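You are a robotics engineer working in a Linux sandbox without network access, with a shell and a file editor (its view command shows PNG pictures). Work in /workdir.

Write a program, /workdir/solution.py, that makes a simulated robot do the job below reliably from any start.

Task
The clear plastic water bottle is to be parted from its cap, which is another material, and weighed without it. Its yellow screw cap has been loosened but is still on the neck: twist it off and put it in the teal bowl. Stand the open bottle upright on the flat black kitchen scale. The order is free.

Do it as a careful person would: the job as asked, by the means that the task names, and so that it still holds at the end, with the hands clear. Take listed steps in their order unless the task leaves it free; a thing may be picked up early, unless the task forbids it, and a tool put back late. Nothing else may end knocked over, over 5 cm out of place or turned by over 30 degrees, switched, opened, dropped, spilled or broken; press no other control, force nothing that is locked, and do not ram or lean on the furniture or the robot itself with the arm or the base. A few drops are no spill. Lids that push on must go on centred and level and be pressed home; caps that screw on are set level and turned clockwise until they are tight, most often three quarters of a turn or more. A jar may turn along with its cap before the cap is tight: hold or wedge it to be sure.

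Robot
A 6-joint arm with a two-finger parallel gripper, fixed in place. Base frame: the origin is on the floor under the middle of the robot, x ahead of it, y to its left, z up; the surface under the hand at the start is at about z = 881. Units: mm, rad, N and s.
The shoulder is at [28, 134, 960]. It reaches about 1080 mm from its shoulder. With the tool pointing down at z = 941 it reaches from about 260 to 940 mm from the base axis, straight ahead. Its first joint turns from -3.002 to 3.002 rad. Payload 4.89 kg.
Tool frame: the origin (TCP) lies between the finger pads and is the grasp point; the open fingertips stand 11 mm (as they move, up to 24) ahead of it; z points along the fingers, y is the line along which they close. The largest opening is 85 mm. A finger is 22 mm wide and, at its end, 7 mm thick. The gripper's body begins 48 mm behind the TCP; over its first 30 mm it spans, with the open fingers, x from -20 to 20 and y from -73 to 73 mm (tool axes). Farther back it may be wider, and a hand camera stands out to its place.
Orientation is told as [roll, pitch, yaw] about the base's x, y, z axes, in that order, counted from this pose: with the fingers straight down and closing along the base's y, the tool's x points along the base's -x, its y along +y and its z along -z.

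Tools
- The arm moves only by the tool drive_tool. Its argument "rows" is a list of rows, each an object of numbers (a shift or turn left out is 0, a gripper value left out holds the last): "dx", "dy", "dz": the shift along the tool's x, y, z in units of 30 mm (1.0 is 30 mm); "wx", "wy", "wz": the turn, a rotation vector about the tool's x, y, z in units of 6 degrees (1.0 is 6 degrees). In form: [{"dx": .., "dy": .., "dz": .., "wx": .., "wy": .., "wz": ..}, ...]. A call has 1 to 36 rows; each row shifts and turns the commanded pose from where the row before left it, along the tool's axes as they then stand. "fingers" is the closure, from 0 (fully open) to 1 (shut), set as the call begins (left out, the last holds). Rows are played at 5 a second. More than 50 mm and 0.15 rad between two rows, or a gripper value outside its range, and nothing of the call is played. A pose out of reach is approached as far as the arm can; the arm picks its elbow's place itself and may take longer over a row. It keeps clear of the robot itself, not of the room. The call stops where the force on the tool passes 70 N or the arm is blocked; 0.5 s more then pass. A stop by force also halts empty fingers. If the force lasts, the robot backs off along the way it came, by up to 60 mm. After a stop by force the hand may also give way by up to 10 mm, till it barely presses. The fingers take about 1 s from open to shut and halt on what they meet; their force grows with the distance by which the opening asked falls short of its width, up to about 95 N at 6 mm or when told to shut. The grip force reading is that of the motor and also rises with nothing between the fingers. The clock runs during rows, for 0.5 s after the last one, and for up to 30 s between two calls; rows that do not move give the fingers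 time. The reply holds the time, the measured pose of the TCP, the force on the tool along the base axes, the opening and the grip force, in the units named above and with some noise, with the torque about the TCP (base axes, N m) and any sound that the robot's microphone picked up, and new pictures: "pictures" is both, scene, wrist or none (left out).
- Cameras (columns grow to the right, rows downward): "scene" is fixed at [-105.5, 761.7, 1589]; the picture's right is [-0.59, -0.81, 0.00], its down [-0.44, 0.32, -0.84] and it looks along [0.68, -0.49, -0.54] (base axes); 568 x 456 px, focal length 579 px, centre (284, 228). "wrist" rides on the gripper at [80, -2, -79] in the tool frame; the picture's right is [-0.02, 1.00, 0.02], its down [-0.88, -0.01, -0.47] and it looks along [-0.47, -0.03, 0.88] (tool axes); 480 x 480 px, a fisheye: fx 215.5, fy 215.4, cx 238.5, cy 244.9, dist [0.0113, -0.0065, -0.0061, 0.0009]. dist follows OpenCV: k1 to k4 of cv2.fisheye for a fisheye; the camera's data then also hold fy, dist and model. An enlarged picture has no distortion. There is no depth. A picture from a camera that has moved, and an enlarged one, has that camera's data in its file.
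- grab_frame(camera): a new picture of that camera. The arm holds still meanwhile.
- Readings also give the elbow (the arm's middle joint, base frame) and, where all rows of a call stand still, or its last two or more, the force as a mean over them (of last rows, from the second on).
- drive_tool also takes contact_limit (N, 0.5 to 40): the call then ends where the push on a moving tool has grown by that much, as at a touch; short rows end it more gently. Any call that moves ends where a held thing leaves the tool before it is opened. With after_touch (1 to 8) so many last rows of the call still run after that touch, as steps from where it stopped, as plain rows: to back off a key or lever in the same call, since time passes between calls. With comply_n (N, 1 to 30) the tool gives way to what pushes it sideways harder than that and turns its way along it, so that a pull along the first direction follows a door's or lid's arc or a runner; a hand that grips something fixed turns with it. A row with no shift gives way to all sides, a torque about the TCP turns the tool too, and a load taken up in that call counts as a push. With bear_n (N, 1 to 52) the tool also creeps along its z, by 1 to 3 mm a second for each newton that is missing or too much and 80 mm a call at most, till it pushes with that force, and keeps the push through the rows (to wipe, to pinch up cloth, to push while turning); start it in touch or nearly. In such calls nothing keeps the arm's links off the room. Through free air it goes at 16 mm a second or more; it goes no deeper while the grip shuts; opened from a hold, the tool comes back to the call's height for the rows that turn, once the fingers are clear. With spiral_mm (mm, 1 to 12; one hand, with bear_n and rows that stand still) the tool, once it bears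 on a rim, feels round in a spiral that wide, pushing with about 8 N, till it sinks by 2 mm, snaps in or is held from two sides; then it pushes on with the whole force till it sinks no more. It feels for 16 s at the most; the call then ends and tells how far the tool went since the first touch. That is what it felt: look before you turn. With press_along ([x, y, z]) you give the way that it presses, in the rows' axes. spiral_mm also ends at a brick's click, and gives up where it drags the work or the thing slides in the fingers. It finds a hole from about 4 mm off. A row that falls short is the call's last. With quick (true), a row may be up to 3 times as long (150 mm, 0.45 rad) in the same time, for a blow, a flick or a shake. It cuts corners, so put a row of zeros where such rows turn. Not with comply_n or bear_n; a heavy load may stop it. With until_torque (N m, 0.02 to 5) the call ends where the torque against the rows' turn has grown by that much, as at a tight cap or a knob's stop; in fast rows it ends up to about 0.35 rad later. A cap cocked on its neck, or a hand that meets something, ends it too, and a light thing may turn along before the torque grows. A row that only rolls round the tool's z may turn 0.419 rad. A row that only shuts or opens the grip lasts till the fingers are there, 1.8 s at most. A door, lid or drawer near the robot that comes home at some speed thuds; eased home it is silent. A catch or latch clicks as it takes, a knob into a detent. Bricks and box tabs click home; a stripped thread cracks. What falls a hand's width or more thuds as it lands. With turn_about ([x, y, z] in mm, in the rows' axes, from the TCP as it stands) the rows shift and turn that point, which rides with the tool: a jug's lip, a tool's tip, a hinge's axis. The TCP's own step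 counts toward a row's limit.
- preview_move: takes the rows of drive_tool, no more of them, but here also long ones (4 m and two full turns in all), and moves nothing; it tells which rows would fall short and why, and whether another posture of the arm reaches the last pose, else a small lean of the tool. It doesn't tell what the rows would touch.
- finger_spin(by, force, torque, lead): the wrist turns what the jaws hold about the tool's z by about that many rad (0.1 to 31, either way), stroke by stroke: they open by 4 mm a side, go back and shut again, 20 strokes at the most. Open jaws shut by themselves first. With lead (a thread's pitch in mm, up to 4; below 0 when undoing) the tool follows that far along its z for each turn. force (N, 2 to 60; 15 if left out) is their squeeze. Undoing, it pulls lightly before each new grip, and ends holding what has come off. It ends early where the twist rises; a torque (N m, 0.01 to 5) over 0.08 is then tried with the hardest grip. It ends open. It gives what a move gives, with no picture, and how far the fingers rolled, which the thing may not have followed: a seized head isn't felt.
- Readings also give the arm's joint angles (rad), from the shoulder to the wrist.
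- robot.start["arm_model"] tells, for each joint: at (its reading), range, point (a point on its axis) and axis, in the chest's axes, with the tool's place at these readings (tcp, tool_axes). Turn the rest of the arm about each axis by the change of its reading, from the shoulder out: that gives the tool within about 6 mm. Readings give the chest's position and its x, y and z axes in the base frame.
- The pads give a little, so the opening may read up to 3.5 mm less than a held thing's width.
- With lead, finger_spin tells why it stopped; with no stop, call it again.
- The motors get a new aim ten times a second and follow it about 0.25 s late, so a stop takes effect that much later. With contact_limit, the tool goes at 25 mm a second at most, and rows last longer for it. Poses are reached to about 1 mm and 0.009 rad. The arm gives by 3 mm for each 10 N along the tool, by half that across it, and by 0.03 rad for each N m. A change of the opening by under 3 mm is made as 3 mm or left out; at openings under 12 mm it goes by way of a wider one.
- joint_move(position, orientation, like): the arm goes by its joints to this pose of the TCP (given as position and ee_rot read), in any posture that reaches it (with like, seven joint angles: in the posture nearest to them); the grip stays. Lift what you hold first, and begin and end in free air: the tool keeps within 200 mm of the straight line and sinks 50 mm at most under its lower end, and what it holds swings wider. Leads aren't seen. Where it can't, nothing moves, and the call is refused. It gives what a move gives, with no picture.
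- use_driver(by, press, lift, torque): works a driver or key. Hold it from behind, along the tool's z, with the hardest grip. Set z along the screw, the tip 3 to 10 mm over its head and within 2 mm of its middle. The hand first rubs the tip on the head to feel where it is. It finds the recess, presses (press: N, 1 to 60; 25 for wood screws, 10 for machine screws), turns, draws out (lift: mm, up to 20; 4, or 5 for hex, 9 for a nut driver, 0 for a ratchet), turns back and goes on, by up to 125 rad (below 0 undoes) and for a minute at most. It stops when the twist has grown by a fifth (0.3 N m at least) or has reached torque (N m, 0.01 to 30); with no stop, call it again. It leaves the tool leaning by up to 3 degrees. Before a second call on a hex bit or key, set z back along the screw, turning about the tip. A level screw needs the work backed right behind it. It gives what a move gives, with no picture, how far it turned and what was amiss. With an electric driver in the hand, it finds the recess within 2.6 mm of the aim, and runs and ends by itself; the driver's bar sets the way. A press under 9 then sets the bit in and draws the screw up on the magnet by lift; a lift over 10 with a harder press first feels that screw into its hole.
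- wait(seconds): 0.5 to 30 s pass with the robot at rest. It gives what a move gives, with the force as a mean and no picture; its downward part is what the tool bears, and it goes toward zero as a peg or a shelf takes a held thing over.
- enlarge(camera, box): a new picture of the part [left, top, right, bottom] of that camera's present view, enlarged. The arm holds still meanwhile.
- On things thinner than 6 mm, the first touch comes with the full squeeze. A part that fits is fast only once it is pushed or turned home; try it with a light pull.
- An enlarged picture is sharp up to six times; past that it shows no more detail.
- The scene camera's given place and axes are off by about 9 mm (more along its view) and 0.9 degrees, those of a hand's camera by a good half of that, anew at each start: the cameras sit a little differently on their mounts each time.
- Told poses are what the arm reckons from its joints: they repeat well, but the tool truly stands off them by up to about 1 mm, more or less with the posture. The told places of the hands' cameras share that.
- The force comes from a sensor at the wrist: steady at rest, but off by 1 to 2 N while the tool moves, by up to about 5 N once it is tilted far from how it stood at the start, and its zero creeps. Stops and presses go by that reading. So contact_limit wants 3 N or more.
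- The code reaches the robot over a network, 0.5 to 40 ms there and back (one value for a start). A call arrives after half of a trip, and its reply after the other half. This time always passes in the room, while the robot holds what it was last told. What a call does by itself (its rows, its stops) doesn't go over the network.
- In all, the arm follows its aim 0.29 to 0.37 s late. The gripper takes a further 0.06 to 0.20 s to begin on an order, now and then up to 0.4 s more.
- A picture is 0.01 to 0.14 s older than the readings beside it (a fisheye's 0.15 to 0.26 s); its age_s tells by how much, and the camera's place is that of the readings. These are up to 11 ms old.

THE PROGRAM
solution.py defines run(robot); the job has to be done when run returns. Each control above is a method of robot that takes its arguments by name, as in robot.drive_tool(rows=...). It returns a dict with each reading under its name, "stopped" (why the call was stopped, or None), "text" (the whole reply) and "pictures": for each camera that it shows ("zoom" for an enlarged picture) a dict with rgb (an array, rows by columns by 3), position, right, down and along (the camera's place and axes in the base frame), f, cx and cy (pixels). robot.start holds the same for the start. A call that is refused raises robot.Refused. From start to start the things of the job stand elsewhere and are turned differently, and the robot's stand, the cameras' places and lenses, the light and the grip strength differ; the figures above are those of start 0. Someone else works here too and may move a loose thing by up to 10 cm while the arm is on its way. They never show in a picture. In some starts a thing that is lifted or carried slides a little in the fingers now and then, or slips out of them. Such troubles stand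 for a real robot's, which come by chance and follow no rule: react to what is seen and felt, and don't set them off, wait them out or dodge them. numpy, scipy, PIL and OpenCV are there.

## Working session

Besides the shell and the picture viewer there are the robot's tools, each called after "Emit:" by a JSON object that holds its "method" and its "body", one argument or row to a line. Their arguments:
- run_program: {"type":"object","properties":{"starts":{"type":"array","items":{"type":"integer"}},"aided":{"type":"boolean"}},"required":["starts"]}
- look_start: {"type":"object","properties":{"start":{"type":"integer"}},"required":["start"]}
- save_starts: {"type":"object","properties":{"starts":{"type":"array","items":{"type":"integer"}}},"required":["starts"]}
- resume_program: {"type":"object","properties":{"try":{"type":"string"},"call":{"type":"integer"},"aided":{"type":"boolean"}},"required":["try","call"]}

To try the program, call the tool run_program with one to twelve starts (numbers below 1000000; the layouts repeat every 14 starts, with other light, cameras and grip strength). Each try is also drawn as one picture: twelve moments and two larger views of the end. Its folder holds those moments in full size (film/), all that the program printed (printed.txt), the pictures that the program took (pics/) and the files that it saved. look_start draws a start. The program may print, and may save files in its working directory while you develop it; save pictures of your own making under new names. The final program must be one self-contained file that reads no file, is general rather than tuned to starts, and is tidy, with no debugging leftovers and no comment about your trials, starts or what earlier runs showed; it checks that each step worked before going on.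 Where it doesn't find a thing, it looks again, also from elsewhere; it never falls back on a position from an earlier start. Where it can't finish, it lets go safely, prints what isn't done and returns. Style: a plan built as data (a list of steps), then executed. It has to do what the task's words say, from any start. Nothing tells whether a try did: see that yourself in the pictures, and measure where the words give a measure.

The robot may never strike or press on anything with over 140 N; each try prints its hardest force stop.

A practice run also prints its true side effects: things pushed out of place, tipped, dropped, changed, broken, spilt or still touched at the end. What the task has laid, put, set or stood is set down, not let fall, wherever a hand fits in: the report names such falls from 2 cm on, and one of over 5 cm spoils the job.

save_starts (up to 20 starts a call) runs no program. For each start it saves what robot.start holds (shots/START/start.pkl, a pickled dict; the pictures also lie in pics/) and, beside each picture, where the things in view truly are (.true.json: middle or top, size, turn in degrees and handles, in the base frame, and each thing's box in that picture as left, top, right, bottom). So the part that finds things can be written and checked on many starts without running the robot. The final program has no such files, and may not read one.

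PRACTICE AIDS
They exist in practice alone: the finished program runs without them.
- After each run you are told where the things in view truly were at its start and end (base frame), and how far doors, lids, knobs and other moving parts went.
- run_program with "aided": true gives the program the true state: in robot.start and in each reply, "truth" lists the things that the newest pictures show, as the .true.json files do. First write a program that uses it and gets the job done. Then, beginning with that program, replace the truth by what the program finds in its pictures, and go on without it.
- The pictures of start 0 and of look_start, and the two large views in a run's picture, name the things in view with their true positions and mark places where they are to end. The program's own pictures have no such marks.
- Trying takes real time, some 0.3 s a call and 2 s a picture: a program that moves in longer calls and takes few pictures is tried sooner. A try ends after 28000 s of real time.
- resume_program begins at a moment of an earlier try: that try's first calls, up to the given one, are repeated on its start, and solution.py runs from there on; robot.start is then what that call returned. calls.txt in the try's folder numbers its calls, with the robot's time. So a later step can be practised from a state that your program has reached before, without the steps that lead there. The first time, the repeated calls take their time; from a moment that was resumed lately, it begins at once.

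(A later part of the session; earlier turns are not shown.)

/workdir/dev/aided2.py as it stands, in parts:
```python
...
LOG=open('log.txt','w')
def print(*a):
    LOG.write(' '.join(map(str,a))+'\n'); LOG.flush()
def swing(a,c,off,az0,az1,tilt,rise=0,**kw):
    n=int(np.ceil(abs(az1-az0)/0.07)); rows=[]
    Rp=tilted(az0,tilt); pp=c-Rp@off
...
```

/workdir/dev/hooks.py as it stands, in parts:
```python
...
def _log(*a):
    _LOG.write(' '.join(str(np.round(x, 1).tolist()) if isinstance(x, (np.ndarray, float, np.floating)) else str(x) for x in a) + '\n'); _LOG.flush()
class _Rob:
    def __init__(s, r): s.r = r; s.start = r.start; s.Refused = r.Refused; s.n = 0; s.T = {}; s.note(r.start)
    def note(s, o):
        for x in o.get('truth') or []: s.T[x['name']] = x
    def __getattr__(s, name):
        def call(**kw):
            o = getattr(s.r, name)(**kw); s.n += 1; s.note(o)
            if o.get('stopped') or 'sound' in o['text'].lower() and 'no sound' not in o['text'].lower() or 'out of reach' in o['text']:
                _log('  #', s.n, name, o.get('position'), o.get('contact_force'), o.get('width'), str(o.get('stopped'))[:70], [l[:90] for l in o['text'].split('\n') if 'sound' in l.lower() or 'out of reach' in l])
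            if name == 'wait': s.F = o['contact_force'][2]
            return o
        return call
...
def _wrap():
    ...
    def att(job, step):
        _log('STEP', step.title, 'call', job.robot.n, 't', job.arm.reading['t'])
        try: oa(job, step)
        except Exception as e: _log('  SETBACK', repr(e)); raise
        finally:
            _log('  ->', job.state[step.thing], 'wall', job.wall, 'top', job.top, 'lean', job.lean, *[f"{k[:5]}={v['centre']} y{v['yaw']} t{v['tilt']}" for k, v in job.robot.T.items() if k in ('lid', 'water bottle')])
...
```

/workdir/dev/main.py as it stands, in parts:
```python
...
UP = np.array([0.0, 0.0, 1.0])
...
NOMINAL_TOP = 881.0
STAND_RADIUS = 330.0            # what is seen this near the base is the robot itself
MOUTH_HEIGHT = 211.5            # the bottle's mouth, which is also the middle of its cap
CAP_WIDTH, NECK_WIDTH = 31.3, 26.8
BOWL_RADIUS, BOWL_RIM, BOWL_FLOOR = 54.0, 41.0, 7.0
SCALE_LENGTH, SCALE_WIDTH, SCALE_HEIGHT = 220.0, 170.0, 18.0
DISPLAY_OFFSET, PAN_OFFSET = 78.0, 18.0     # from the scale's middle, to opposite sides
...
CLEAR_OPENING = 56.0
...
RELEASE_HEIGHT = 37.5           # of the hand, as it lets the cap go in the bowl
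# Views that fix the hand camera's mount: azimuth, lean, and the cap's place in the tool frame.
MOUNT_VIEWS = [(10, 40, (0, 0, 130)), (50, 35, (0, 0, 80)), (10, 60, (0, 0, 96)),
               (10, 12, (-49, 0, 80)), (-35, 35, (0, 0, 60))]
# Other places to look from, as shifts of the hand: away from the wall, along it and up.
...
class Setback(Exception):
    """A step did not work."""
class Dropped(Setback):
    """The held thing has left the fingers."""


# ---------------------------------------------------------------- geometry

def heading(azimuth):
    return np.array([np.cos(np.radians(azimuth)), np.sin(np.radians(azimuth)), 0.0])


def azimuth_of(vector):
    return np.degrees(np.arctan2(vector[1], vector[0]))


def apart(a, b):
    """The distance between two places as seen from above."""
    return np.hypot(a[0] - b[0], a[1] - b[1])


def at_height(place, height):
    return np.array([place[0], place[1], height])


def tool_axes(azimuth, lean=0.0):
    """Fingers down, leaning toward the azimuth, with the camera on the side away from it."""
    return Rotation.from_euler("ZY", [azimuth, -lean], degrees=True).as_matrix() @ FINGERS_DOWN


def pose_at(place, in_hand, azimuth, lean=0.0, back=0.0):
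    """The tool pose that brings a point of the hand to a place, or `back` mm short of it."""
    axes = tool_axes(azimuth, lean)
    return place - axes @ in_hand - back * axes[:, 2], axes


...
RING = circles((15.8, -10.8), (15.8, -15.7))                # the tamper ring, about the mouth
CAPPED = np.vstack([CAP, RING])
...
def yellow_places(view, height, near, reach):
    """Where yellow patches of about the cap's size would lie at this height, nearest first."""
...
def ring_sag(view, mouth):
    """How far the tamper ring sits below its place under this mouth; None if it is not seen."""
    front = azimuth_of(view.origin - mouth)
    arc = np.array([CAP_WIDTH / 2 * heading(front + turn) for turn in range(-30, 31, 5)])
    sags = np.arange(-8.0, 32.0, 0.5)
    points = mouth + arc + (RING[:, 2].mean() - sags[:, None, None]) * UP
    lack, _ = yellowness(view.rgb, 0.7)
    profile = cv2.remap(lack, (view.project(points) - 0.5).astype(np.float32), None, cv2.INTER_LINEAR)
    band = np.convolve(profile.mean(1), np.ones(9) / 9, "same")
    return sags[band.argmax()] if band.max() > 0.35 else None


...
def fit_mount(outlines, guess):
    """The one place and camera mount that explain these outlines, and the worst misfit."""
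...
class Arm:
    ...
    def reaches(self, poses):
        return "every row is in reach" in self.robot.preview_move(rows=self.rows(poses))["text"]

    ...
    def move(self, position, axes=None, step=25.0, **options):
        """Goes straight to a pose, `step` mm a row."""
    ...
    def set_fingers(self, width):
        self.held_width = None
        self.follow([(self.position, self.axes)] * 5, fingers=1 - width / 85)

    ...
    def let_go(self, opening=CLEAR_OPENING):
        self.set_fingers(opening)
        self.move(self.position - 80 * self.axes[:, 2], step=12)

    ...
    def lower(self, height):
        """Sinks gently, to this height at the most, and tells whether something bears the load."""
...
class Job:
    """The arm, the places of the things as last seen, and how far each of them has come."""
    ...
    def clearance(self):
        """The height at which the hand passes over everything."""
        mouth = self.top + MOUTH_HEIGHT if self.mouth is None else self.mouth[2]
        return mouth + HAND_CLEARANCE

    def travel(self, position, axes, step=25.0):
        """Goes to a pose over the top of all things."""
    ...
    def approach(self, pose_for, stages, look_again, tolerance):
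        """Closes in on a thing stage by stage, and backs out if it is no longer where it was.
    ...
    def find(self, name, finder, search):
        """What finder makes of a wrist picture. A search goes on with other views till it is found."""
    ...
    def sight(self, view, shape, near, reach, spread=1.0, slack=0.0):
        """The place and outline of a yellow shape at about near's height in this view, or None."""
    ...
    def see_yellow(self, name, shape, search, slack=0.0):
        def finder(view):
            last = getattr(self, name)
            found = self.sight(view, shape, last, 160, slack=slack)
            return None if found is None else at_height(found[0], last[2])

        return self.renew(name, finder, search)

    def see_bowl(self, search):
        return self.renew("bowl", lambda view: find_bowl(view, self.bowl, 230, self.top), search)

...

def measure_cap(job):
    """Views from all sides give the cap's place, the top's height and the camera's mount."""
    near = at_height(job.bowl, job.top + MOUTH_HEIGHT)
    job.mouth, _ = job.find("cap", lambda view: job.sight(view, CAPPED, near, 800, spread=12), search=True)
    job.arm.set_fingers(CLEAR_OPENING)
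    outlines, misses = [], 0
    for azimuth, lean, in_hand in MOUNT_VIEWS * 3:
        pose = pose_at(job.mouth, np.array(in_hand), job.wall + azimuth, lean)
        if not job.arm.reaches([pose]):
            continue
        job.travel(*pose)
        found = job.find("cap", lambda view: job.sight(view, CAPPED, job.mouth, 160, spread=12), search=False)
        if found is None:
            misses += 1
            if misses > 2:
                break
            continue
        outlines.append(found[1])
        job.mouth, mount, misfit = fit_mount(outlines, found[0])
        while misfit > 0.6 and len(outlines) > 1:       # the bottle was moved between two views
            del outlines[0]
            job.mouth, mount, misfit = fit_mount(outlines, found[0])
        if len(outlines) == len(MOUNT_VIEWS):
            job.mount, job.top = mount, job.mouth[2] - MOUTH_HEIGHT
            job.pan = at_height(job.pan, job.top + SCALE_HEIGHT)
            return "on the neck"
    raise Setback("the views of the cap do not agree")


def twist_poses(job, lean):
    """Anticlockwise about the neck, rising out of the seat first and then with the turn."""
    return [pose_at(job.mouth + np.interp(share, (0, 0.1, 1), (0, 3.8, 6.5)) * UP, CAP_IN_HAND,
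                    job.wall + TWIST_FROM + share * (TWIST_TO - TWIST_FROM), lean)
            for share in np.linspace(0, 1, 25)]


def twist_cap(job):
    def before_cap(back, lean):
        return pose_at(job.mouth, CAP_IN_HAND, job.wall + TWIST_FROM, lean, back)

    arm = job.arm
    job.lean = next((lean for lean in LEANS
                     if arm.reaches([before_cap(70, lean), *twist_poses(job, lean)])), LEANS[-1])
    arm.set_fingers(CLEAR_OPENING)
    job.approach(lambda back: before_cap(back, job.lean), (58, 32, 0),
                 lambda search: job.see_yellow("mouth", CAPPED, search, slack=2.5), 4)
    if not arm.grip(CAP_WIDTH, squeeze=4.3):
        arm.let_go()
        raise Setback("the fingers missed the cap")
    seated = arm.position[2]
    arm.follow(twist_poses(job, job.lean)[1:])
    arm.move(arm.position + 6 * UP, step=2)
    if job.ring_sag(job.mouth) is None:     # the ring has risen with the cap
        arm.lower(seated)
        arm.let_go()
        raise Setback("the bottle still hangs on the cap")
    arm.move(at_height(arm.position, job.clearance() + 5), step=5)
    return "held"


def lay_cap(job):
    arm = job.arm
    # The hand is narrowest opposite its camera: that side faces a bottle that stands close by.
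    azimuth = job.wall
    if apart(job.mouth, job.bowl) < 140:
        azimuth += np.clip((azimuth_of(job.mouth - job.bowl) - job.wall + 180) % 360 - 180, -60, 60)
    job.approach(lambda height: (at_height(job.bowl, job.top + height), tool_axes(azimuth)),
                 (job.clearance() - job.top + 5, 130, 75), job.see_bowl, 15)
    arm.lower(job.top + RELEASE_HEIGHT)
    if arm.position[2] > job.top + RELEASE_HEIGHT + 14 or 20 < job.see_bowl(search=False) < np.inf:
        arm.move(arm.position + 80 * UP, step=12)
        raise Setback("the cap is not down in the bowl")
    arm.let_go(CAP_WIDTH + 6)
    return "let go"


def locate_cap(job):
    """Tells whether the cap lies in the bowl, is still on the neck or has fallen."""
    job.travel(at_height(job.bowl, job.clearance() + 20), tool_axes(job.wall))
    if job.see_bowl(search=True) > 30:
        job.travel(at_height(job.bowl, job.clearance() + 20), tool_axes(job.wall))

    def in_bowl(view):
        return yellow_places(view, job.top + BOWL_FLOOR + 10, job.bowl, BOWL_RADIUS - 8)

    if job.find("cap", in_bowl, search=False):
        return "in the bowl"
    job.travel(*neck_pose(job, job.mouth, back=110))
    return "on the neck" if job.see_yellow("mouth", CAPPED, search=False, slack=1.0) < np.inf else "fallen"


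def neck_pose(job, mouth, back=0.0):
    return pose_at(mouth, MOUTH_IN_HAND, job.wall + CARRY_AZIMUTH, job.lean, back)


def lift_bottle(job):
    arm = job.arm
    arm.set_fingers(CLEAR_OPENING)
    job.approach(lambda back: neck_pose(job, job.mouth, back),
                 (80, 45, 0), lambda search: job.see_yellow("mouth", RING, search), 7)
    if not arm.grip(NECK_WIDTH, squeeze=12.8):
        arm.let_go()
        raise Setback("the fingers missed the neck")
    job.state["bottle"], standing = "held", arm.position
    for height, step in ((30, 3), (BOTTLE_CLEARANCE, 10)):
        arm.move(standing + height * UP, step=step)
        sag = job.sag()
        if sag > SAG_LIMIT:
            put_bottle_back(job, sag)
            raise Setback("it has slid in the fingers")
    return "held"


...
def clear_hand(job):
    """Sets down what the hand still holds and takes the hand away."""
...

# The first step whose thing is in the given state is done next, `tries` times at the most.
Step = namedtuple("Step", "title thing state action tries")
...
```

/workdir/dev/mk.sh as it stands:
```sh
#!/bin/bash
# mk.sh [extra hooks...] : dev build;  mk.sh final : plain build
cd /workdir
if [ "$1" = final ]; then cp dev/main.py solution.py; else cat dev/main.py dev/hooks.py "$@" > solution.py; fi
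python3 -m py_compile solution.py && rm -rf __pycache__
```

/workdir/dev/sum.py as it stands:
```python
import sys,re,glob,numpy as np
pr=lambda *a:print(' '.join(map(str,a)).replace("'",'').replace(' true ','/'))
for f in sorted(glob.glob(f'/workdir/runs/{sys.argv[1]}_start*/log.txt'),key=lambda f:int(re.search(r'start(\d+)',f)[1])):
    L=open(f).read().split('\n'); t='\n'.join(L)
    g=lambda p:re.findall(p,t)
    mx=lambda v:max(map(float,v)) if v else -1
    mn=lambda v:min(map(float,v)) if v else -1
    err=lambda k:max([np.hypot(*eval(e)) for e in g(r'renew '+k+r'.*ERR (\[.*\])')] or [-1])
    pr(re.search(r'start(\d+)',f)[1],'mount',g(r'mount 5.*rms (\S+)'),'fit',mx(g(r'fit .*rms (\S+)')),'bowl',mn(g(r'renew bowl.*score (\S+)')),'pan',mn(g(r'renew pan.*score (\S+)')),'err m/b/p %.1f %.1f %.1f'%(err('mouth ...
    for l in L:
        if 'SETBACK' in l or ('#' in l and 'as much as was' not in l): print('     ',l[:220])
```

```bash
cd /workdir && python3 - <<'EOF'
s=open('dev/main.py').read()
def rep(a,b,n=1):
    global s
    assert s.count(a)==n,(s.count(a),a)
    s=s.replace(a,b)
rep("return sags[band.argmax()] if band.max() > 0.35 else None","return sags[band.argmax()] if band.max() > np.median(band) + 0.2 else None")
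rep('''MOUNT_VIEWS = [(10, 40, (0, 0, 130)), (50, 35, (0, 0, 80)), (10, 60, (0, 0, 96)),
               (10, 12, (-49, 0, 80)), (-35, 35, (0, 0, 60))]''','''MOUNT_VIEWS = [(20, 40, (0, 0, 260)), (10, 40, (0, 0, 130)), (50, 35, (0, 0, 80)),
               (10, 60, (0, 0, 96)), (10, 12, (-49, 0, 80)), (-35, 35, (0, 0, 60))]''')
a=s.index('def measure_cap(job):'); b=s.index('def twist_poses')
s=s[:a]+'''def measure_cap(job):
    """Views from all sides give the cap's place, the top's height and the camera's mount."""
    def look(near, reach, search):
        return job.find("cap", lambda view: job.sight(view, CAPPED, near, reach, spread=12), search)

    job.mouth, _ = look(at_height(job.bowl, job.top + MOUTH_HEIGHT), 800, search=True)
    job.arm.set_fingers(CLEAR_OPENING)
    outlines, misses = [], 0
    for azimuth, lean, in_hand in MOUNT_VIEWS * 3:
        pose = pose_at(job.mouth, np.array(in_hand), job.wall + azimuth, lean)
        if not job.arm.reaches([pose]):
            continue
        job.travel(*pose)
        found = look(job.mouth, NEARBY, search=not outlines or misses > 2)
        if found is None:
            misses += 1
            continue
        place, outline = found
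        if outline.view.tool is None:       # the scene camera tells nothing about the mount
            job.mouth = place
            continue
        outlines.append(outline)
        job.mouth, mount, misfit = fit_mount(outlines, place)
        while misfit > 0.6 and len(outlines) > 1:       # the bottle was moved between two views
            del outlines[0]
            job.mouth, mount, misfit = fit_mount(outlines, place)
        if len(outlines) == len(MOUNT_VIEWS):
            job.mount, job.top = mount, job.mouth[2] - MOUTH_HEIGHT
            job.pan = at_height(job.pan, job.top + SCALE_HEIGHT)
            return "on the neck"
    raise Setback("the views of the cap do not agree")


'''+s[b:]
rep("STAND_RADIUS = 330.0            # what is seen this near the base is the robot itself\n",
    "STAND_RADIUS = 330.0            # what is seen this near the base is the robot itself\nNEARBY = 160.0                  # a thing is sought again this far around its last place\n")
rep("found = self.sight(view, shape, last, 160, slack=slack)","found = self.sight(view, shape, last, NEARBY, slack=slack)")
rep('''job.see_yellow("mouth", CAPPED, search, slack=2.5), 4)''','''job.see_yellow("mouth", CAPPED, search, slack=CAP_PLAY), 4)''')
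rep("CAP_WIDTH, NECK_WIDTH = 31.3, 26.8\n","CAP_WIDTH, NECK_WIDTH = 31.3, 26.8\nCAP_PLAY = 2.5                  # by which the outline of a cap that sits askew may differ\n")
a=s.index('def locate_cap(job):'); b=s.index('def neck_pose')
s=s[:a]+'''def locate_cap(job):
    """Tells whether the cap lies in the bowl, is still on the neck or has fallen."""
    def in_bowl(view):
        return yellow_places(view, job.top + BOWL_FLOOR + 10, job.bowl, BOWL_RADIUS - 8)

    def neck(view):
        for shape, slack, state in ((CAPPED, CAP_PLAY, "on the neck"), (RING, 0.0, "fallen")):
            if job.sight(view, shape, job.mouth, NEARBY, slack=slack):
                return state
        return None

    for _ in range(3):
        job.travel(at_height(job.bowl, job.clearance() + 20), tool_axes(job.wall))
        if job.see_bowl(search=True) < 30:
            break
    if job.find("cap", in_bowl, search=False):
        return "in the bowl"
    job.travel(*neck_pose(job, job.mouth, back=110))
    return job.find("bottle", neck, search=True)


'''+s[b:]
s=s.replace('return "let go"','return "out of hand"')
a=s.index('# The first step whose thing is in'); 
s=s[:a]+'''# The first step whose thing is in the given state is done next. A setback leaves the thing in
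# the state `otherwise`, and the work ends when one step has had `setbacks` of them.
Step = namedtuple("Step", "title action thing state otherwise setbacks")

PLAN = [
    Step("find the scale and the bowl", survey, "room", "unknown", "unknown", 2),
    Step("measure the cap's place", measure_cap, "cap", "unseen", "unseen", 3),
    Step("twist the cap off", twist_cap, "cap", "on the neck", "out of hand", 5),
    Step("lay the cap in the bowl", lay_cap, "cap", "held", "held", 5),
    Step("see where the cap is", locate_cap, "cap", "out of hand", "out of hand", 2),
    Step("lift the bottle by its neck", lift_bottle, "bottle", "standing", "out of hand", 12),
    Step("stand the bottle on the scale", stand_bottle, "bottle", "held", "held", 4),
    Step("see where the bottle is", locate_bottle, "bottle", "out of hand", "out of hand", 2),
    Step("pick up the fallen cap", pick_up_cap, "cap", "fallen", "out of hand", 3),
    Step("check the result", check_result, "result", "unchecked", "unchecked", 3),
]
GOALS = {"cap": "in the bowl", "bottle": "on the scale"}
MOST_STEPS = 60


def attempt(job, step):
    """Does one step and tells whether it worked."""
    try:
        job.state[step.thing] = step.action(job)
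        return True
    except (Setback, job.robot.Refused) as why:
        print(f"Could not {step.title}: {why}.")
        job.state[step.thing] = "out of hand" if isinstance(why, Dropped) else step.otherwise
        return False


def run(robot):
    job, setbacks = Job(robot), Counter()
    for _ in range(MOST_STEPS):
        step = next((step for step in PLAN if job.state[step.thing] == step.state), None)
        if step is None or setbacks[step] == step.setbacks:
            break
        setbacks[step] += not attempt(job, step)
    try:
        clear_hand(job)
    except (Setback, robot.Refused) as why:
        print(f"Could not clear the hand: {why}.")
    for thing, goal in GOALS.items():
        done = job.state[thing] == goal
        print(f"The {thing} is {goal}." if done else f"NOT DONE: the {thing} is not {goal}.")
'''
open('dev/main.py','w').write(s)
EOF
grep -n 'let go\|Dropped\|held_width' dev/main.py
```

```text
52:class Dropped(Setback):
368:        self.held_width = None
389:            if self.held_width and ("left the tool" in stopped
390:                                    or self.reading["width"] < self.held_width - 2.5):
391:                raise Dropped("it slipped out of the fingers")
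408:        self.held_width = None
415:            self.held_width = self.reading["width"]
416:        return self.held_width is not None
548:            mouth = self.held_mouth() if self.arm.held_width else self.mouth
776:    if arm.held_width and job.state["bottle"] == "held":
781:    elif arm.held_width:
819:        job.state[step.thing] = "out of hand" if isinstance(why, Dropped) else step.otherwise
```

```bash
cd /workdir && python3 - <<'EOF'
s=open('dev/main.py').read()
def rep(a,b,n=1):
    global s
    assert s.count(a)==n,(s.count(a),a)
    s=s.replace(a,b)
rep('''    """The held thing has left the fingers."""
''','''    """The held thing has left the fingers."""

    def __init__(self, place):
        super().__init__("it slipped out of the fingers")
        self.place = place
''')
rep('''                raise Dropped("it slipped out of the fingers")
''','''                dropped = Dropped(self.position)
                self.let_go(self.held_width + 6)
                raise dropped
''')
rep('''    job.state["bottle"], standing = "held", arm.position
''','''    standing = arm.position
''')
rep('''    arm.let_go()
    job.state["bottle"] = "standing"
''','''    arm.let_go()
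''')
rep('''        job.state[step.thing] = "out of hand" if isinstance(why, Dropped) else step.otherwise
''','''        job.state[step.thing] = "held" if job.arm.held_width else step.otherwise
        if isinstance(why, Dropped) and step.thing == "bottle":
            job.mouth = at_height(why.place, job.mouth[2])
''')
rep('''"cap", "held", "held", 5)''','''"cap", "held", "out of hand", 5)''')
rep('''"bottle", "held", "held", 4)''','''"bottle", "held", "out of hand", 4)''')
rep('''A setback leaves the thing in
# the state `otherwise`, and the work ends when one step has had `setbacks` of them.''','''After a setback the thing is
# in the state `otherwise`, unless it is still held; the work ends at so many `setbacks` of a step.''')
rep('''    if arm.held_width and job.state["bottle"] == "held":
''','''    if job.state["bottle"] == "held":
''')
rep('''    elif arm.held_width:
        if job.state["cap"] == "held":
            job.travel(at_height(job.bowl, job.top + 130), tool_axes(job.wall))
            arm.lower(job.top + RELEASE_HEIGHT - BOWL_FLOOR)
        arm.let_go(CAP_WIDTH + 6)
''','''    elif job.state["cap"] == "held":
        job.travel(at_height(job.bowl, job.top + 130), tool_axes(job.wall))
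        arm.lower(job.top + RELEASE_HEIGHT - BOWL_FLOOR)
        arm.let_go(CAP_WIDTH + 6)
''')
open('dev/main.py','w').write(s)
h=open('dev/hooks.py').read()
h=h.replace("""        try: oa(job, step)
        except Exception as e: _log('  SETBACK', repr(e)); raise
""","""        try: return oa(job, step)
""")
h=h.replace("class _Rob:","def print(*a):\n    _b.print(*a)\n    if str(a[0]).startswith('Could'): _log('  SETBACK', *a)\nclass _Rob:")
open('dev/hooks.py','w').write(h)
t=open('dev/sum.py').read()
t=t.replace("mount 5","mount 6")
open('dev/sum.py','w').write(t)
EOF
cat > dev/exp_moved.py <<'EOF'

# dev: falsify the remembered places by up to 10 cm at chance moments, as if the thing had been moved
_rng = np.random.default_rng()
def _shift():
    return _rng.uniform(60, 100) * heading(_rng.uniform(100, 260))   # never toward the wall
_done = set()
_renew0, _find0 = Job.renew, Job.find
_count = Counter(); _when = {k: int(_rng.integers(1, n)) for k, n in dict(cap=5, mouth=2, ring=2, bowl=3, pan=2).items()}
def _renew(job, name, finder, search):
    key = 'ring' if name == 'mouth' and job.state['cap'] == 'in the bowl' else name
    return _renew0(job, name, finder, search)
_att0 = attempt
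def attempt(job, step):
    name = {twist_cap: 'mouth', lay_cap: 'bowl', lift_bottle: 'mouth', stand_bottle: 'pan', locate_bottle: 'mouth', locate_cap: 'bowl'}.get(step.action)
    if name and step not in _done:
        _done.add(step); d = Rotation.from_euler('z', job.wall, degrees=True).apply(_shift()); setattr(job, name, getattr(job, name) + d); _log('  # FALSIFY', name, d)
    return _att0(job, step)
EOF
dev/mk.sh dev/exp_moved.py
```

```text
(no output)
```

Emit:
{"method": "run_program", "body": {
  "starts": [43],
  "aided": true
}}

```text
start 43: the program ran to its end; ended at 121 s after 103 calls; force stops 0; side effects: none; picture: runs/025_start43/film.png
truly, at the start (base frame, mm): lid middle [665.0, 509.0, 1092.0], turned 148.0 degrees; bead bowl middle [391.0, 364.0, 900.0], turned -168.0 degrees; water bottle middle [665.0, 509.0, 985.0], turned 148.0 degrees; kitchen scale pan top [505.0, 168.0, 897.0], turned -77.0 degrees; stapler arm middle [440.0, -39.0, 920.0], turned to -0.0 degrees (shut 0.0, open 9.0); stapler middle [439.0, -39.0, 895.0], turned -24.0 degrees; hole punch lever middle [642.0, -11.0, 937.0], turned to -0.0 degrees (shut 0.0, open 16.0); kitchen scale tare button middle [416.0, 91.0, 898.0], slid to -0.0 (shut 0.0, open 2.0); cleaning rag middle [523.0, -233.0, 891.0], its own corners [[511.0, -214.0, 882.0], [564.0, -152.0, 908.0], [638.0, -317.0, 881.0], [438.0, -344.0, 882.0]], 47% lying open; hole punch middle [652.0, -13.0, 898.0], turned -102.0 degrees; kitchen scale middle [487.0, 164.0, 888.0], turned -77.0 degrees
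truly, at the end (base frame, mm): lid middle [379.0, 361.0, 892.0], turned -160.0 degrees; bead bowl middle [391.0, 364.0, 900.0], turned -168.0 degrees; water bottle middle [504.0, 171.0, 1003.0], turned 154.0 degrees; kitchen scale pan top [505.0, 168.0, 897.0], turned -77.0 degrees; jar lid middle [516.0, 366.0, 963.0], turned -97.0 degrees; bead jar middle [516.0, 366.0, 923.0], turned -97.0 degrees; water glass middle [439.0, 500.0, 927.0], turned 45.0 degrees; kitchen scale middle [487.0, 164.0, 888.0], turned -77.0 degrees; kitchen scale tare button middle [416.0, 91.0, 898.0], slid to -0.0 (shut 0.0, open 2.0)
truly, parts that move: stapler arm turns from 0 (shut) to 9 (open) degrees: -0 at the start, -0 to -0 on the way, -0 at the end; hole punch lever turns from 0 (shut) to 16 (open) degrees: -0 at the start, -0 to -0 on the way, -0 at the end; kitchen scale tare button slides from 0 (shut) to 2 (open) mm: -0 at the start, -0 to -0 on the way, -0 at the end; left supply cupboard door turns from 0 (shut) to 108 (open) degrees: 0 at the start, 0 to 0 on the way, 0 at the end
The cap is in the bowl.
The bottle is on the scale.
```

```bash
cd /workdir && cut -c1-150 runs/025_start43/log.txt | grep -v -- '->'
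```

```text
STEP find the scale and the bowl call 0 t 0.0
STEP measure the cap's place call 2 t 0.0
    fit capped w [667.1, 501.3, 1087.8] rms 0.37 dz -4.7 d 679
    fit capped w [675.1, 511.3, 1088.5] rms 0.08 dz 0.7 d 353
    mount 1 [675.1, 511.4, 1088.5] [0.0, -0.0, 0.0, -0.0, -0.0, 0.0] rms 0.08
    fit capped w [675.9, 510.1, 1087.4] rms 0.08 dz -1.1 d 221
    mount 2 [672.4, 508.6, 1086.4] [2.3, 0.6, -1.8, 0.3, 0.3, 0.1] rms 0.10
    fit capped w [671.8, 516.0, 1086.5] rms 0.08 dz 0.0 d 180
    mount 3 [665.9, 507.6, 1084.2] [8.9, -0.6, -4.4, -0.1, 0.3, 0.0] rms 0.10
    fit capped w [675.8, 510.3, 1090.9] rms 0.07 dz 6.7 d 199
    mount 4 [665.7, 508.1, 1088.7] [6.2, -0.1, -7.9, -0.2, 0.2, 0.1] rms 0.11
    fit capped w [672.5, 509.6, 1084.1] rms 0.07 dz -4.7 d 211
    mount 5 [665.8, 508.2, 1089.5] [5.4, -0.2, -8.2, -0.2, 0.3, 0.0] rms 0.12
    fit capped w [673.2, 502.6, 1086.4] rms 0.07 dz -3.0 d 167
    mount 6 [665.2, 508.7, 1088.5] [6.1, 0.7, -7.7, -0.2, 0.3, 0.1] rms 0.15
  # FALSIFY mouth [-75.5, -39.1, 0.0]
STEP twist the cap off call 29 t 22.2
    fit capped w [665.4, 509.1, 1088.7] rms 0.08 dz 0.2 d 220
  renew mouth [665.4, 509.1, 1088.5] shift 85.4  ERR [0.4, 0.1]
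    fit capped w [665.6, 508.2, 1088.3] rms 0.08 dz -0.2 d 147
  renew mouth [665.6, 508.2, 1088.5] shift 0.9  ERR [0.6, -0.8]
    fit capped w [665.8, 508.1, 1088.5] rms 0.08 dz -0.1 d 121
  renew mouth [665.8, 508.1, 1088.5] shift 0.2  ERR [0.8, -0.9]
  grip 31.3 45.0 [-1.7, 0.4, 0.3]
  band 0.63 -0.06 sag 0.0 true -1.5
  # FALSIFY bowl [-55.2, 37.9, 0.0]
STEP lay the cap in the bowl call 46 t 42.9
  renew bowl [388.1, 363.5, 918.0] shift 52.8 score 0.97 ERR [-2.9, -0.5]
  renew bowl [388.1, 363.5, 918.0] shift 0.0 score 0.98 ERR [-2.9, -0.5]
  renew bowl [388.1, 363.5, 918.0] shift 0.0 score 0.97 ERR [-2.9, -0.5]
  weigh lower 0.1 z 952.0
  renew bowl [386.1, 363.5, 918.0] shift 2.0 score 0.80 ERR [-4.9, -0.5]
  # FALSIFY bowl [-55.4, 51.9, 0.0]
STEP see where the cap is call 58 t 64.6
  renew bowl [388.7, 363.4, 918.0] shift 77.9 score 0.85 ERR [-2.3, -0.6]
  renew bowl [388.7, 363.4, 918.0] shift 0.0 score 0.92 ERR [-2.3, -0.6]
  # FALSIFY mouth [-75.0, 34.5, 0.0]
STEP lift the bottle by its neck call 64 t 69.9
    fit ring w [664.3, 508.3, 1088.7] rms 0.08 dz 0.1 d 245
  renew mouth [664.3, 508.3, 1088.5] shift 81.1  ERR [0.3, -0.7]
    fit ring w [664.4, 508.7, 1088.6] rms 0.08 dz 0.0 d 152
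  renew mouth [664.4, 508.7, 1088.5] shift 0.4  ERR [0.4, -0.3]
    fit ring w [666.9, 509.5, 1088.2] rms 0.08 dz -0.3 d 122
  renew mouth [666.9, 509.5, 1088.5] shift 2.7  ERR [2.9, 0.5]
  grip 26.9 83.6 [-0.8, -1.1, -0.1]
  band 0.56 -0.01 sag -0.5 true -2.5
  band 0.56 0.00 sag 0.0 true -1.5
  # FALSIFY pan [-89.4, 4.1, 0.0]
STEP stand the bottle on the scale call 80 t 90.2
  renew pan [503.8, 169.0, 895.0] shift 88.7 score 0.86 ERR [-1.2, 1.0]
  band 0.55 -0.03 sag -1.0 true -1.5
  renew pan [501.5, 166.8, 895.0] shift 3.3 score 0.93 ERR [-3.5, -1.2]
  weigh lower -5.8 z 1123.9
  # 88 drive_tool [495.7, 168.3, 1104.5] [0.1, -0.3, -4.0] 26.9 stopped in row 13: the force on the tool changed by as much as was ask []
  weigh lower -0.4 z 1103.5
  renew pan [502.6, 168.0, 895.0] shift 1.7 score 0.94 ERR [-2.4, 0.0]
  # FALSIFY mouth [-18.5, -72.3, 0.0]
STEP see where the bottle is call 93 t 112.2
    fit ring w [505.8, 172.4, 1106.8] rms 0.13 dz 0.2 d 251
  renew mouth [505.8, 172.4, 1106.5] shift 76.5  ERR [1.8, 1.4]
    fit ring w [505.3, 171.3, 1106.6] rms 0.08 dz 0.1 d 208
  renew mouth [505.3, 171.3, 1106.5] shift 1.2  ERR [1.3, 0.3]
  renew pan [503.7, 169.3, 895.0] shift 1.7 score 0.91 ERR [-1.3, 1.3]
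STEP check the result call 100 t 115.6
  renew bowl [388.7, 363.4, 918.0] shift 0.0 score 0.92 ERR [-2.3, -0.6]
END calls 103
```

```bash
cd /workdir && python3 - <<'EOF'
s=open('dev/main.py').read()
def rep(a,b,n=1):
    global s
    assert s.count(a)==n,(s.count(a),a)
    s=s.replace(a,b)
rep('''    def look(near, reach, search):
        return job.find("cap", lambda view: job.sight(view, CAPPED, near, reach, spread=12), search)

    job.mouth, _ = look(at_height(job.bowl, job.top + MOUTH_HEIGHT), 800, search=True)
''','''    def from_afar(view):
        return job.sight(view, CAPPED, at_height(job.bowl, job.top + MOUTH_HEIGHT), 800, spread=12)

    def from_hand(view):
        return view.tool and job.sight(view, CAPPED, job.mouth, NEARBY, spread=12)

    job.mouth, _ = job.find("cap", from_afar, search=True)
''')
rep('''        found = look(job.mouth, NEARBY, search=not outlines or misses > 2)
''','''        found = job.find("cap", from_hand, search=not outlines or misses > 2)
''')
rep('''        if outline.view.tool is None:       # the scene camera tells nothing about the mount
            job.mouth = place
            continue
''','')
rep('''def lay_cap(job):
    arm = job.arm
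    # The hand is narrowest opposite its camera: that side faces a bottle that stands close by.
    azimuth = job.wall
    if apart(job.mouth, job.bowl) < 140:
        azimuth += np.clip((azimuth_of(job.mouth - job.bowl) - job.wall + 180) % 360 - 180, -60, 60)
    job.approach(lambda height: (at_height(job.bowl, job.top + height), tool_axes(azimuth)),
                 (job.clearance() - job.top + 5, 130, 75), job.see_bowl, 15)
''','''def lay_cap(job):
    def over_bowl(height):
        # The hand is narrowest opposite its camera: that side faces a bottle that stands close by.
        turn = (azimuth_of(job.mouth - job.bowl) - job.wall + 180) % 360 - 180
        turn = np.clip(turn, -60, 60) if apart(job.mouth, job.bowl) < 140 else 0.0
        return at_height(job.bowl, job.top + height), tool_axes(job.wall + turn)

    arm = job.arm
    job.approach(over_bowl, (job.clearance() - job.top + 5, 130, 75), job.see_bowl, 15)
''')
open('dev/main.py','w').write(s)
EOF
cat > dev/exp_fault.py <<'EOF'

# dev: exercise the recovery paths; the layout picks the fault
def _swap(action, new):
    for i, st in enumerate(PLAN):
        if st.action is action: PLAN[i] = st._replace(action=new)
_run2 = run
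def run(robot):
    x = round([t for t in robot.start['truth'] if t['name'] == 'water bottle'][0]['centre'][0])
    once = []
    def lay_beside(job):
        if once: return lay_cap(job)
        once.append(1)
        job.travel(np.array([620., 360., job.top + 130]), tool_axes(job.wall, 10)); job.arm.lower(job.top + 32); job.arm.let_go(CAP_WIDTH + 6)
        return "out of hand"
    def no_pan(job):
        job.arm.move(neck_pose(job, job.pan + (MOUTH_HEIGHT + 107) * UP)[0], step=22)
        job.find("pan", lambda view: None, search=True)
    def no_bowl(job):
        job.travel(at_height(job.bowl, job.clearance() + 5), tool_axes(job.wall))
        job.find("bowl", lambda view: None, search=True)
    if abs(x - 665) < 3: _swap(lay_cap, lay_beside)
    if abs(x - 729) < 3: _swap(stand_bottle, no_pan)
    if abs(x - 510) < 3: _swap(lay_cap, no_bowl)
    _run2(robot)
EOF
dev/mk.sh dev/exp_fault.py
```

```text
(no output)
```

Emit:
{"method": "run_program", "body": {
  "starts": [43,44,45],
  "aided": true
}}

```text
start 43: the program ran to its end; ended at 198 s after 173 calls; force stops 0; side effects: none; picture: runs/026_start43/film.png
truly, at the start (base frame, mm): lid middle [665.0, 509.0, 1092.0], turned 148.0 degrees; bead bowl middle [391.0, 364.0, 900.0], turned -168.0 degrees; water bottle middle [665.0, 509.0, 985.0], turned 148.0 degrees; kitchen scale pan top [505.0, 168.0, 897.0], turned -77.0 degrees; stapler arm middle [440.0, -39.0, 920.0], turned to -0.0 degrees (shut 0.0, open 9.0); stapler middle [439.0, -39.0, 895.0], turned -24.0 degrees; hole punch lever middle [642.0, -11.0, 937.0], turned to -0.0 degrees (shut 0.0, open 16.0); kitchen scale tare button middle [416.0, 91.0, 898.0], slid to -0.0 (shut 0.0, open 2.0); cleaning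 rag middle [523.0, -233.0, 891.0], its own corners [[511.0, -214.0, 882.0], [564.0, -152.0, 908.0], [638.0, -317.0, 881.0], [438.0, -344.0, 882.0]], 47% lying open; hole punch middle [652.0, -13.0, 898.0], turned -102.0 degrees; kitchen scale middle [487.0, 164.0, 888.0], turned -77.0 degrees
truly, at the end (base frame, mm): lid middle [616.0, 357.0, 885.0], turned -170.0 degrees; bead bowl middle [391.0, 364.0, 900.0], turned -168.0 degrees; water bottle middle [503.0, 169.0, 1003.0], turned 153.0 degrees; kitchen scale tare button middle [416.0, 91.0, 898.0], slid to -0.0 (shut 0.0, open 2.0); kitchen scale middle [487.0, 164.0, 888.0], turned -77.0 degrees; jar lid middle [516.0, 366.0, 963.0], turned -97.0 degrees; stapler arm middle [440.0, -39.0, 920.0], turned to -0.0 degrees (shut 0.0, open 9.0); bead jar middle [516.0, 366.0, 923.0], turned -97.0 degrees; stapler middle [439.0, -39.0, 895.0], turned -24.0 degrees; hole punch lever middle [642.0, -11.0, 937.0], turned to -0.0 degrees (shut 0.0, open 16.0); hole punch middle [652.0, -13.0, 898.0], turned -102.0 degrees; water glass middle [439.0, 500.0, 927.0], turned 45.0 degrees
truly, parts that move: stapler arm turns from 0 (shut) to 9 (open) degrees: -0 at the start, -0 to -0 on the way, -0 at the end; hole punch lever turns from 0 (shut) to 16 (open) degrees: -0 at the start, -0 to -0 on the way, -0 at the end; kitchen scale tare button slides from 0 (shut) to 2 (open) mm: -0 at the start, -0 to -0 on the way, -0 at the end; left supply cupboard door turns from 0 (shut) to 108 (open) degrees: 0 at the start, 0 to 0 on the way, 0 at the end
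Could not pick up the fallen cap: stopped in row 22: the arm was blocked (forearm on something outside); the commanded pose is now the measured one.
Could not pick up the fallen cap: stopped in row 22: the arm was blocked (forearm on something outside); the commanded pose is now the measured one.
Could not pick up the fallen cap: stopped in row 22: the arm was blocked (forearm on something outside); the commanded pose is now the measured one.
NOT DONE: the cap is not in the bowl.
The bottle is on the scale.

start 44: the program ran to its end; ended at 184 s after 170 calls; force stops 0; side effects: none; picture: runs/026_start44/film.png
truly, at the start (base frame, mm): lid middle [729.0, 430.0, 1095.0], turned -76.0 degrees; bead bowl middle [535.0, 347.0, 903.0], turned -77.0 degrees; water bottle middle [729.0, 430.0, 989.0], turned -76.0 degrees; kitchen scale pan top [541.0, 145.0, 900.0], turned -101.0 degrees; kitchen scale tare button middle [428.0, 112.0, 901.0], slid to -0.0 (shut 0.0, open 2.0); stapler arm middle [450.0, -7.0, 923.0], turned to -0.0 degrees (shut 0.0, open 9.0); kitchen scale middle [523.0, 148.0, 891.0], turned -101.0 degrees; stapler middle [448.0, -7.0, 898.0], turned -2.0 degrees
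truly, at the end (base frame, mm): lid middle [529.0, 346.0, 896.0], turned -30.0 degrees; bead bowl middle [535.0, 347.0, 903.0], turned -77.0 degrees; water bottle middle [727.0, 427.0, 989.0], turned -68.0 degrees; kitchen scale pan top [541.0, 145.0, 900.0], turned -101.0 degrees; jar lid middle [691.0, 349.0, 966.0], turned -115.0 degrees; bead jar middle [691.0, 349.0, 926.0], turned -115.0 degrees; water glass middle [486.0, 490.0, 930.0], turned -27.0 degrees; kitchen scale middle [523.0, 148.0, 891.0], turned -101.0 degrees
truly, parts that move: kitchen scale tare button slides from 0 (shut) to 2 (open) mm: -0 at the start, -0 to -0 on the way, -0 at the end; stapler arm turns from 0 (shut) to 9 (open) degrees: -0 at the start, -0 to -0 on the way, -0 at the end; left supply cupboard door turns from 0 (shut) to 108 (open) degrees: 0 at the start, 0 to 0 on the way, 0 at the end; hole punch lever turns from 0 (shut) to 16 (open) degrees: -0 at the start, -0 to -0 on the way, -0 at the end
Could not lift the bottle by its neck: it slipped out of the fingers.
Could not stand the bottle on the scale: the pan is not to be seen.
Could not stand the bottle on the scale: the pan is not to be seen.
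Could not stand the bottle on the scale: the pan is not to be seen.
Could not stand the bottle on the scale: the pan is not to be seen.
The cap is in the bowl.
NOT DONE: the bottle is not on the scale.

start 45: the program ran to its end; ended at 137 s after 131 calls; force stops 0; side effects: none; picture: runs/026_start45/film.png
truly, at the start (base frame, mm): lid middle [510.0, 586.0, 1098.0], turned -90.0 degrees; bead bowl middle [386.0, 371.0, 906.0], turned -173.0 degrees; water bottle middle [510.0, 586.0, 992.0], turned -90.0 degrees; kitchen scale pan top [485.0, 197.0, 903.0], turned -71.0 degrees; stapler arm middle [374.0, -10.0, 927.0], turned to -0.0 degrees (shut 0.0, open 9.0); kitchen scale tare button middle [405.0, 111.0, 904.0], slid to -0.0 (shut 0.0, open 2.0)
truly, at the end (base frame, mm): lid middle [382.0, 371.0, 899.0], turned -53.0 degrees; bead bowl middle [386.0, 371.0, 906.0], turned -173.0 degrees; water bottle middle [509.0, 584.0, 992.0], turned -82.0 degrees; kitchen scale pan top [485.0, 197.0, 903.0], turned -71.0 degrees; jar lid middle [553.0, 489.0, 969.0], turned -115.0 degrees; water glass middle [363.0, 531.0, 933.0], turned 3.0 degrees; bead jar middle [553.0, 489.0, 929.0], turned -115.0 degrees; kitchen scale middle [468.0, 191.0, 894.0], turned -71.0 degrees; kitchen scale tare button middle [405.0, 111.0, 904.0], slid to -0.0 (shut 0.0, open 2.0); stapler arm middle [374.0, -10.0, 927.0], turned to -0.0 degrees (shut 0.0, open 9.0)
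truly, parts that move: stapler arm turns from 0 (shut) to 9 (open) degrees: -0 at the start, -0 to -0 on the way, -0 at the end; kitchen scale tare button slides from 0 (shut) to 2 (open) mm: -0 at the start, -0 to -0 on the way, -0 at the end; hole punch lever turns from 0 (shut) to 16 (open) degrees: -0 at the start, -0 to -0 on the way, -0 at the end; left supply cupboard door turns from 0 (shut) to 108 (open) degrees: 0 at the start, 0 to 0 on the way, 0 at the end
Could not lay the cap in the bowl: the bowl is not to be seen.
Could not lay the cap in the bowl: the bowl is not to be seen.
Could not lay the cap in the bowl: the bowl is not to be seen.
Could not lay the cap in the bowl: the bowl is not to be seen.
Could not lay the cap in the bowl: the bowl is not to be seen.
NOT DONE: the cap is not in the bowl.
NOT DONE: the bottle is not on the scale.
```

View /workdir/runs/026_start43/film.png

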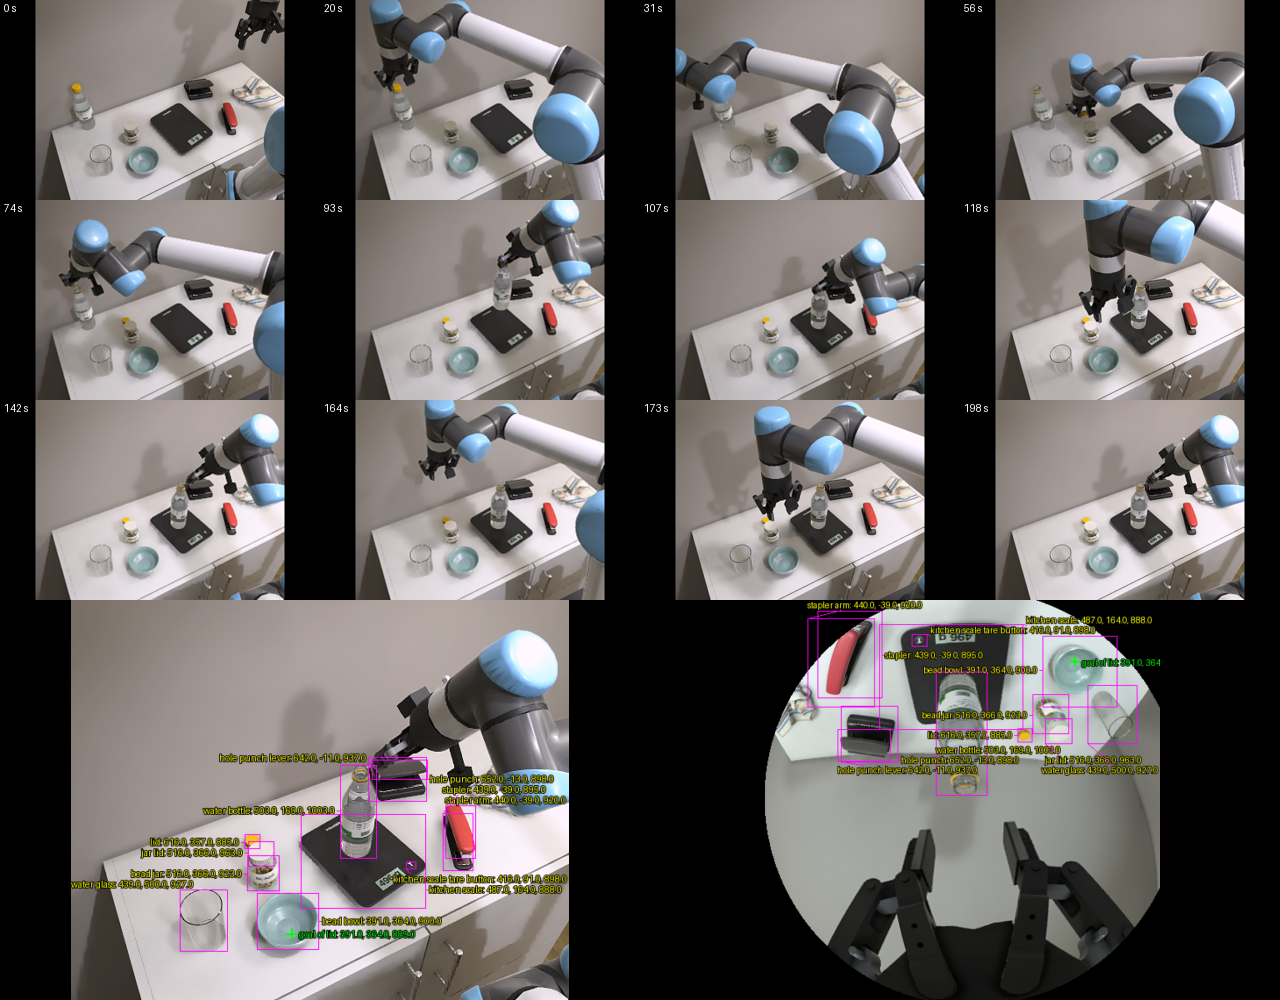

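```bash
cd /workdir && grep -A14 -m1 'STEP pick up' runs/026_start43/log.txt | cut -c1-200; grep -A8 -m1 'STEP see where the cap' runs/026_start43/log.txt | cut -c1-200; sed -n '112,124p' runs/026_start43/calls.txt | cut -c1-150
```

```text
STEP pick up the fallen cap call 93 t 110.3
    fit cap/ring w [616.3, 356.2, 883.2] rms 2.01 dz -0.5 d 477
    fit cap/ring w [535.7, 133.2, 1067.4] rms 3.86 dz 183.7 d 370
    fit cap/ring s [777.5, 336.7, 721.5] rms 1.88 dz -162.2 d 1331
    fit cap/ring s [588.9, 132.0, 1029.6] rms 1.29 dz 145.9 d 1037
    fit cap/ring s [588.3, 132.3, 1030.3] rms 1.29 dz 146.6 d 1036
    fit cap/ring w [616.8, 355.9, 883.1] rms 2.46 dz -0.6 d 576
    fit cap/ring w [552.9, 130.6, 1050.9] rms 3.18 dz 167.1 d 471
    fit cap/ring s [644.4, 359.3, 873.4] rms 1.91 dz -10.3 d 1128
    fit cap/ring w [614.1, 356.5, 883.8] rms 0.13 dz 0.0 d 232
  renew loose_cap [614.1, 356.5, 883.7] shift 30.4  ERR [-1.9, -0.5]
  # 119 drive_tool [601.1, 355.9, 954.7] [0.8, 0.2, 0.5] 47.9 stopped in row 22: the arm was blocked (forearm on something outside); []
  SETBACK Could not pick up the fallen cap: stopped in row 22: the arm was blocked (forearm on something outside); the commanded pose is now the measured one.
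  -> out of hand wall 3.6 top 877.2 lean 35.0 lid=[616.0, 357.0, 885.0] y-170.0 t0 water=[503.0, 169.0, 999.0] y153.0 t0
STEP see where the cap is call 119 t 134.1
STEP see where the cap is call 53 t 62.8
  renew bowl [389.3, 363.6, 918.2] shift 14.4 score 0.98 ERR [-1.7, -0.4]
    fit capped w [706.4, 518.8, 1053.5] rms 3.40 dz -35.3 d 262
    fit ring w [664.5, 507.8, 1088.8] rms 0.07 dz 0.1 d 207
  -> fallen wall 3.6 top 877.2 lean 35.0 lid=[616.0, 357.0, 885.0] y-170.0 t0 water=[664.0, 508.0, 985.0] y153.0 t0
STEP lift the bottle by its neck call 61 t 70.9
    fit ring w [664.3, 507.7, 1088.8] rms 0.06 dz 0.1 d 180
  renew mouth [664.3, 507.7, 1088.7] shift 1.8  ERR [0.3, -0.3]
    fit ring w [664.5, 507.6, 1088.9] rms 0.08 dz 0.1 d 151
112 122.8 s drive_tool
113 124.4 s drive_tool
114 125.0 s grab_frame
115 125.0 s enlarge
116 126.6 s drive_tool
117 127.7 s drive_tool
118 129.3 s drive_tool
119 134.1 s drive_tool
120 136.3 s drive_tool
121 138.7 s drive_tool
122 139.2 s grab_frame
123 139.8 s grab_frame
124 142.2 s drive_tool
```

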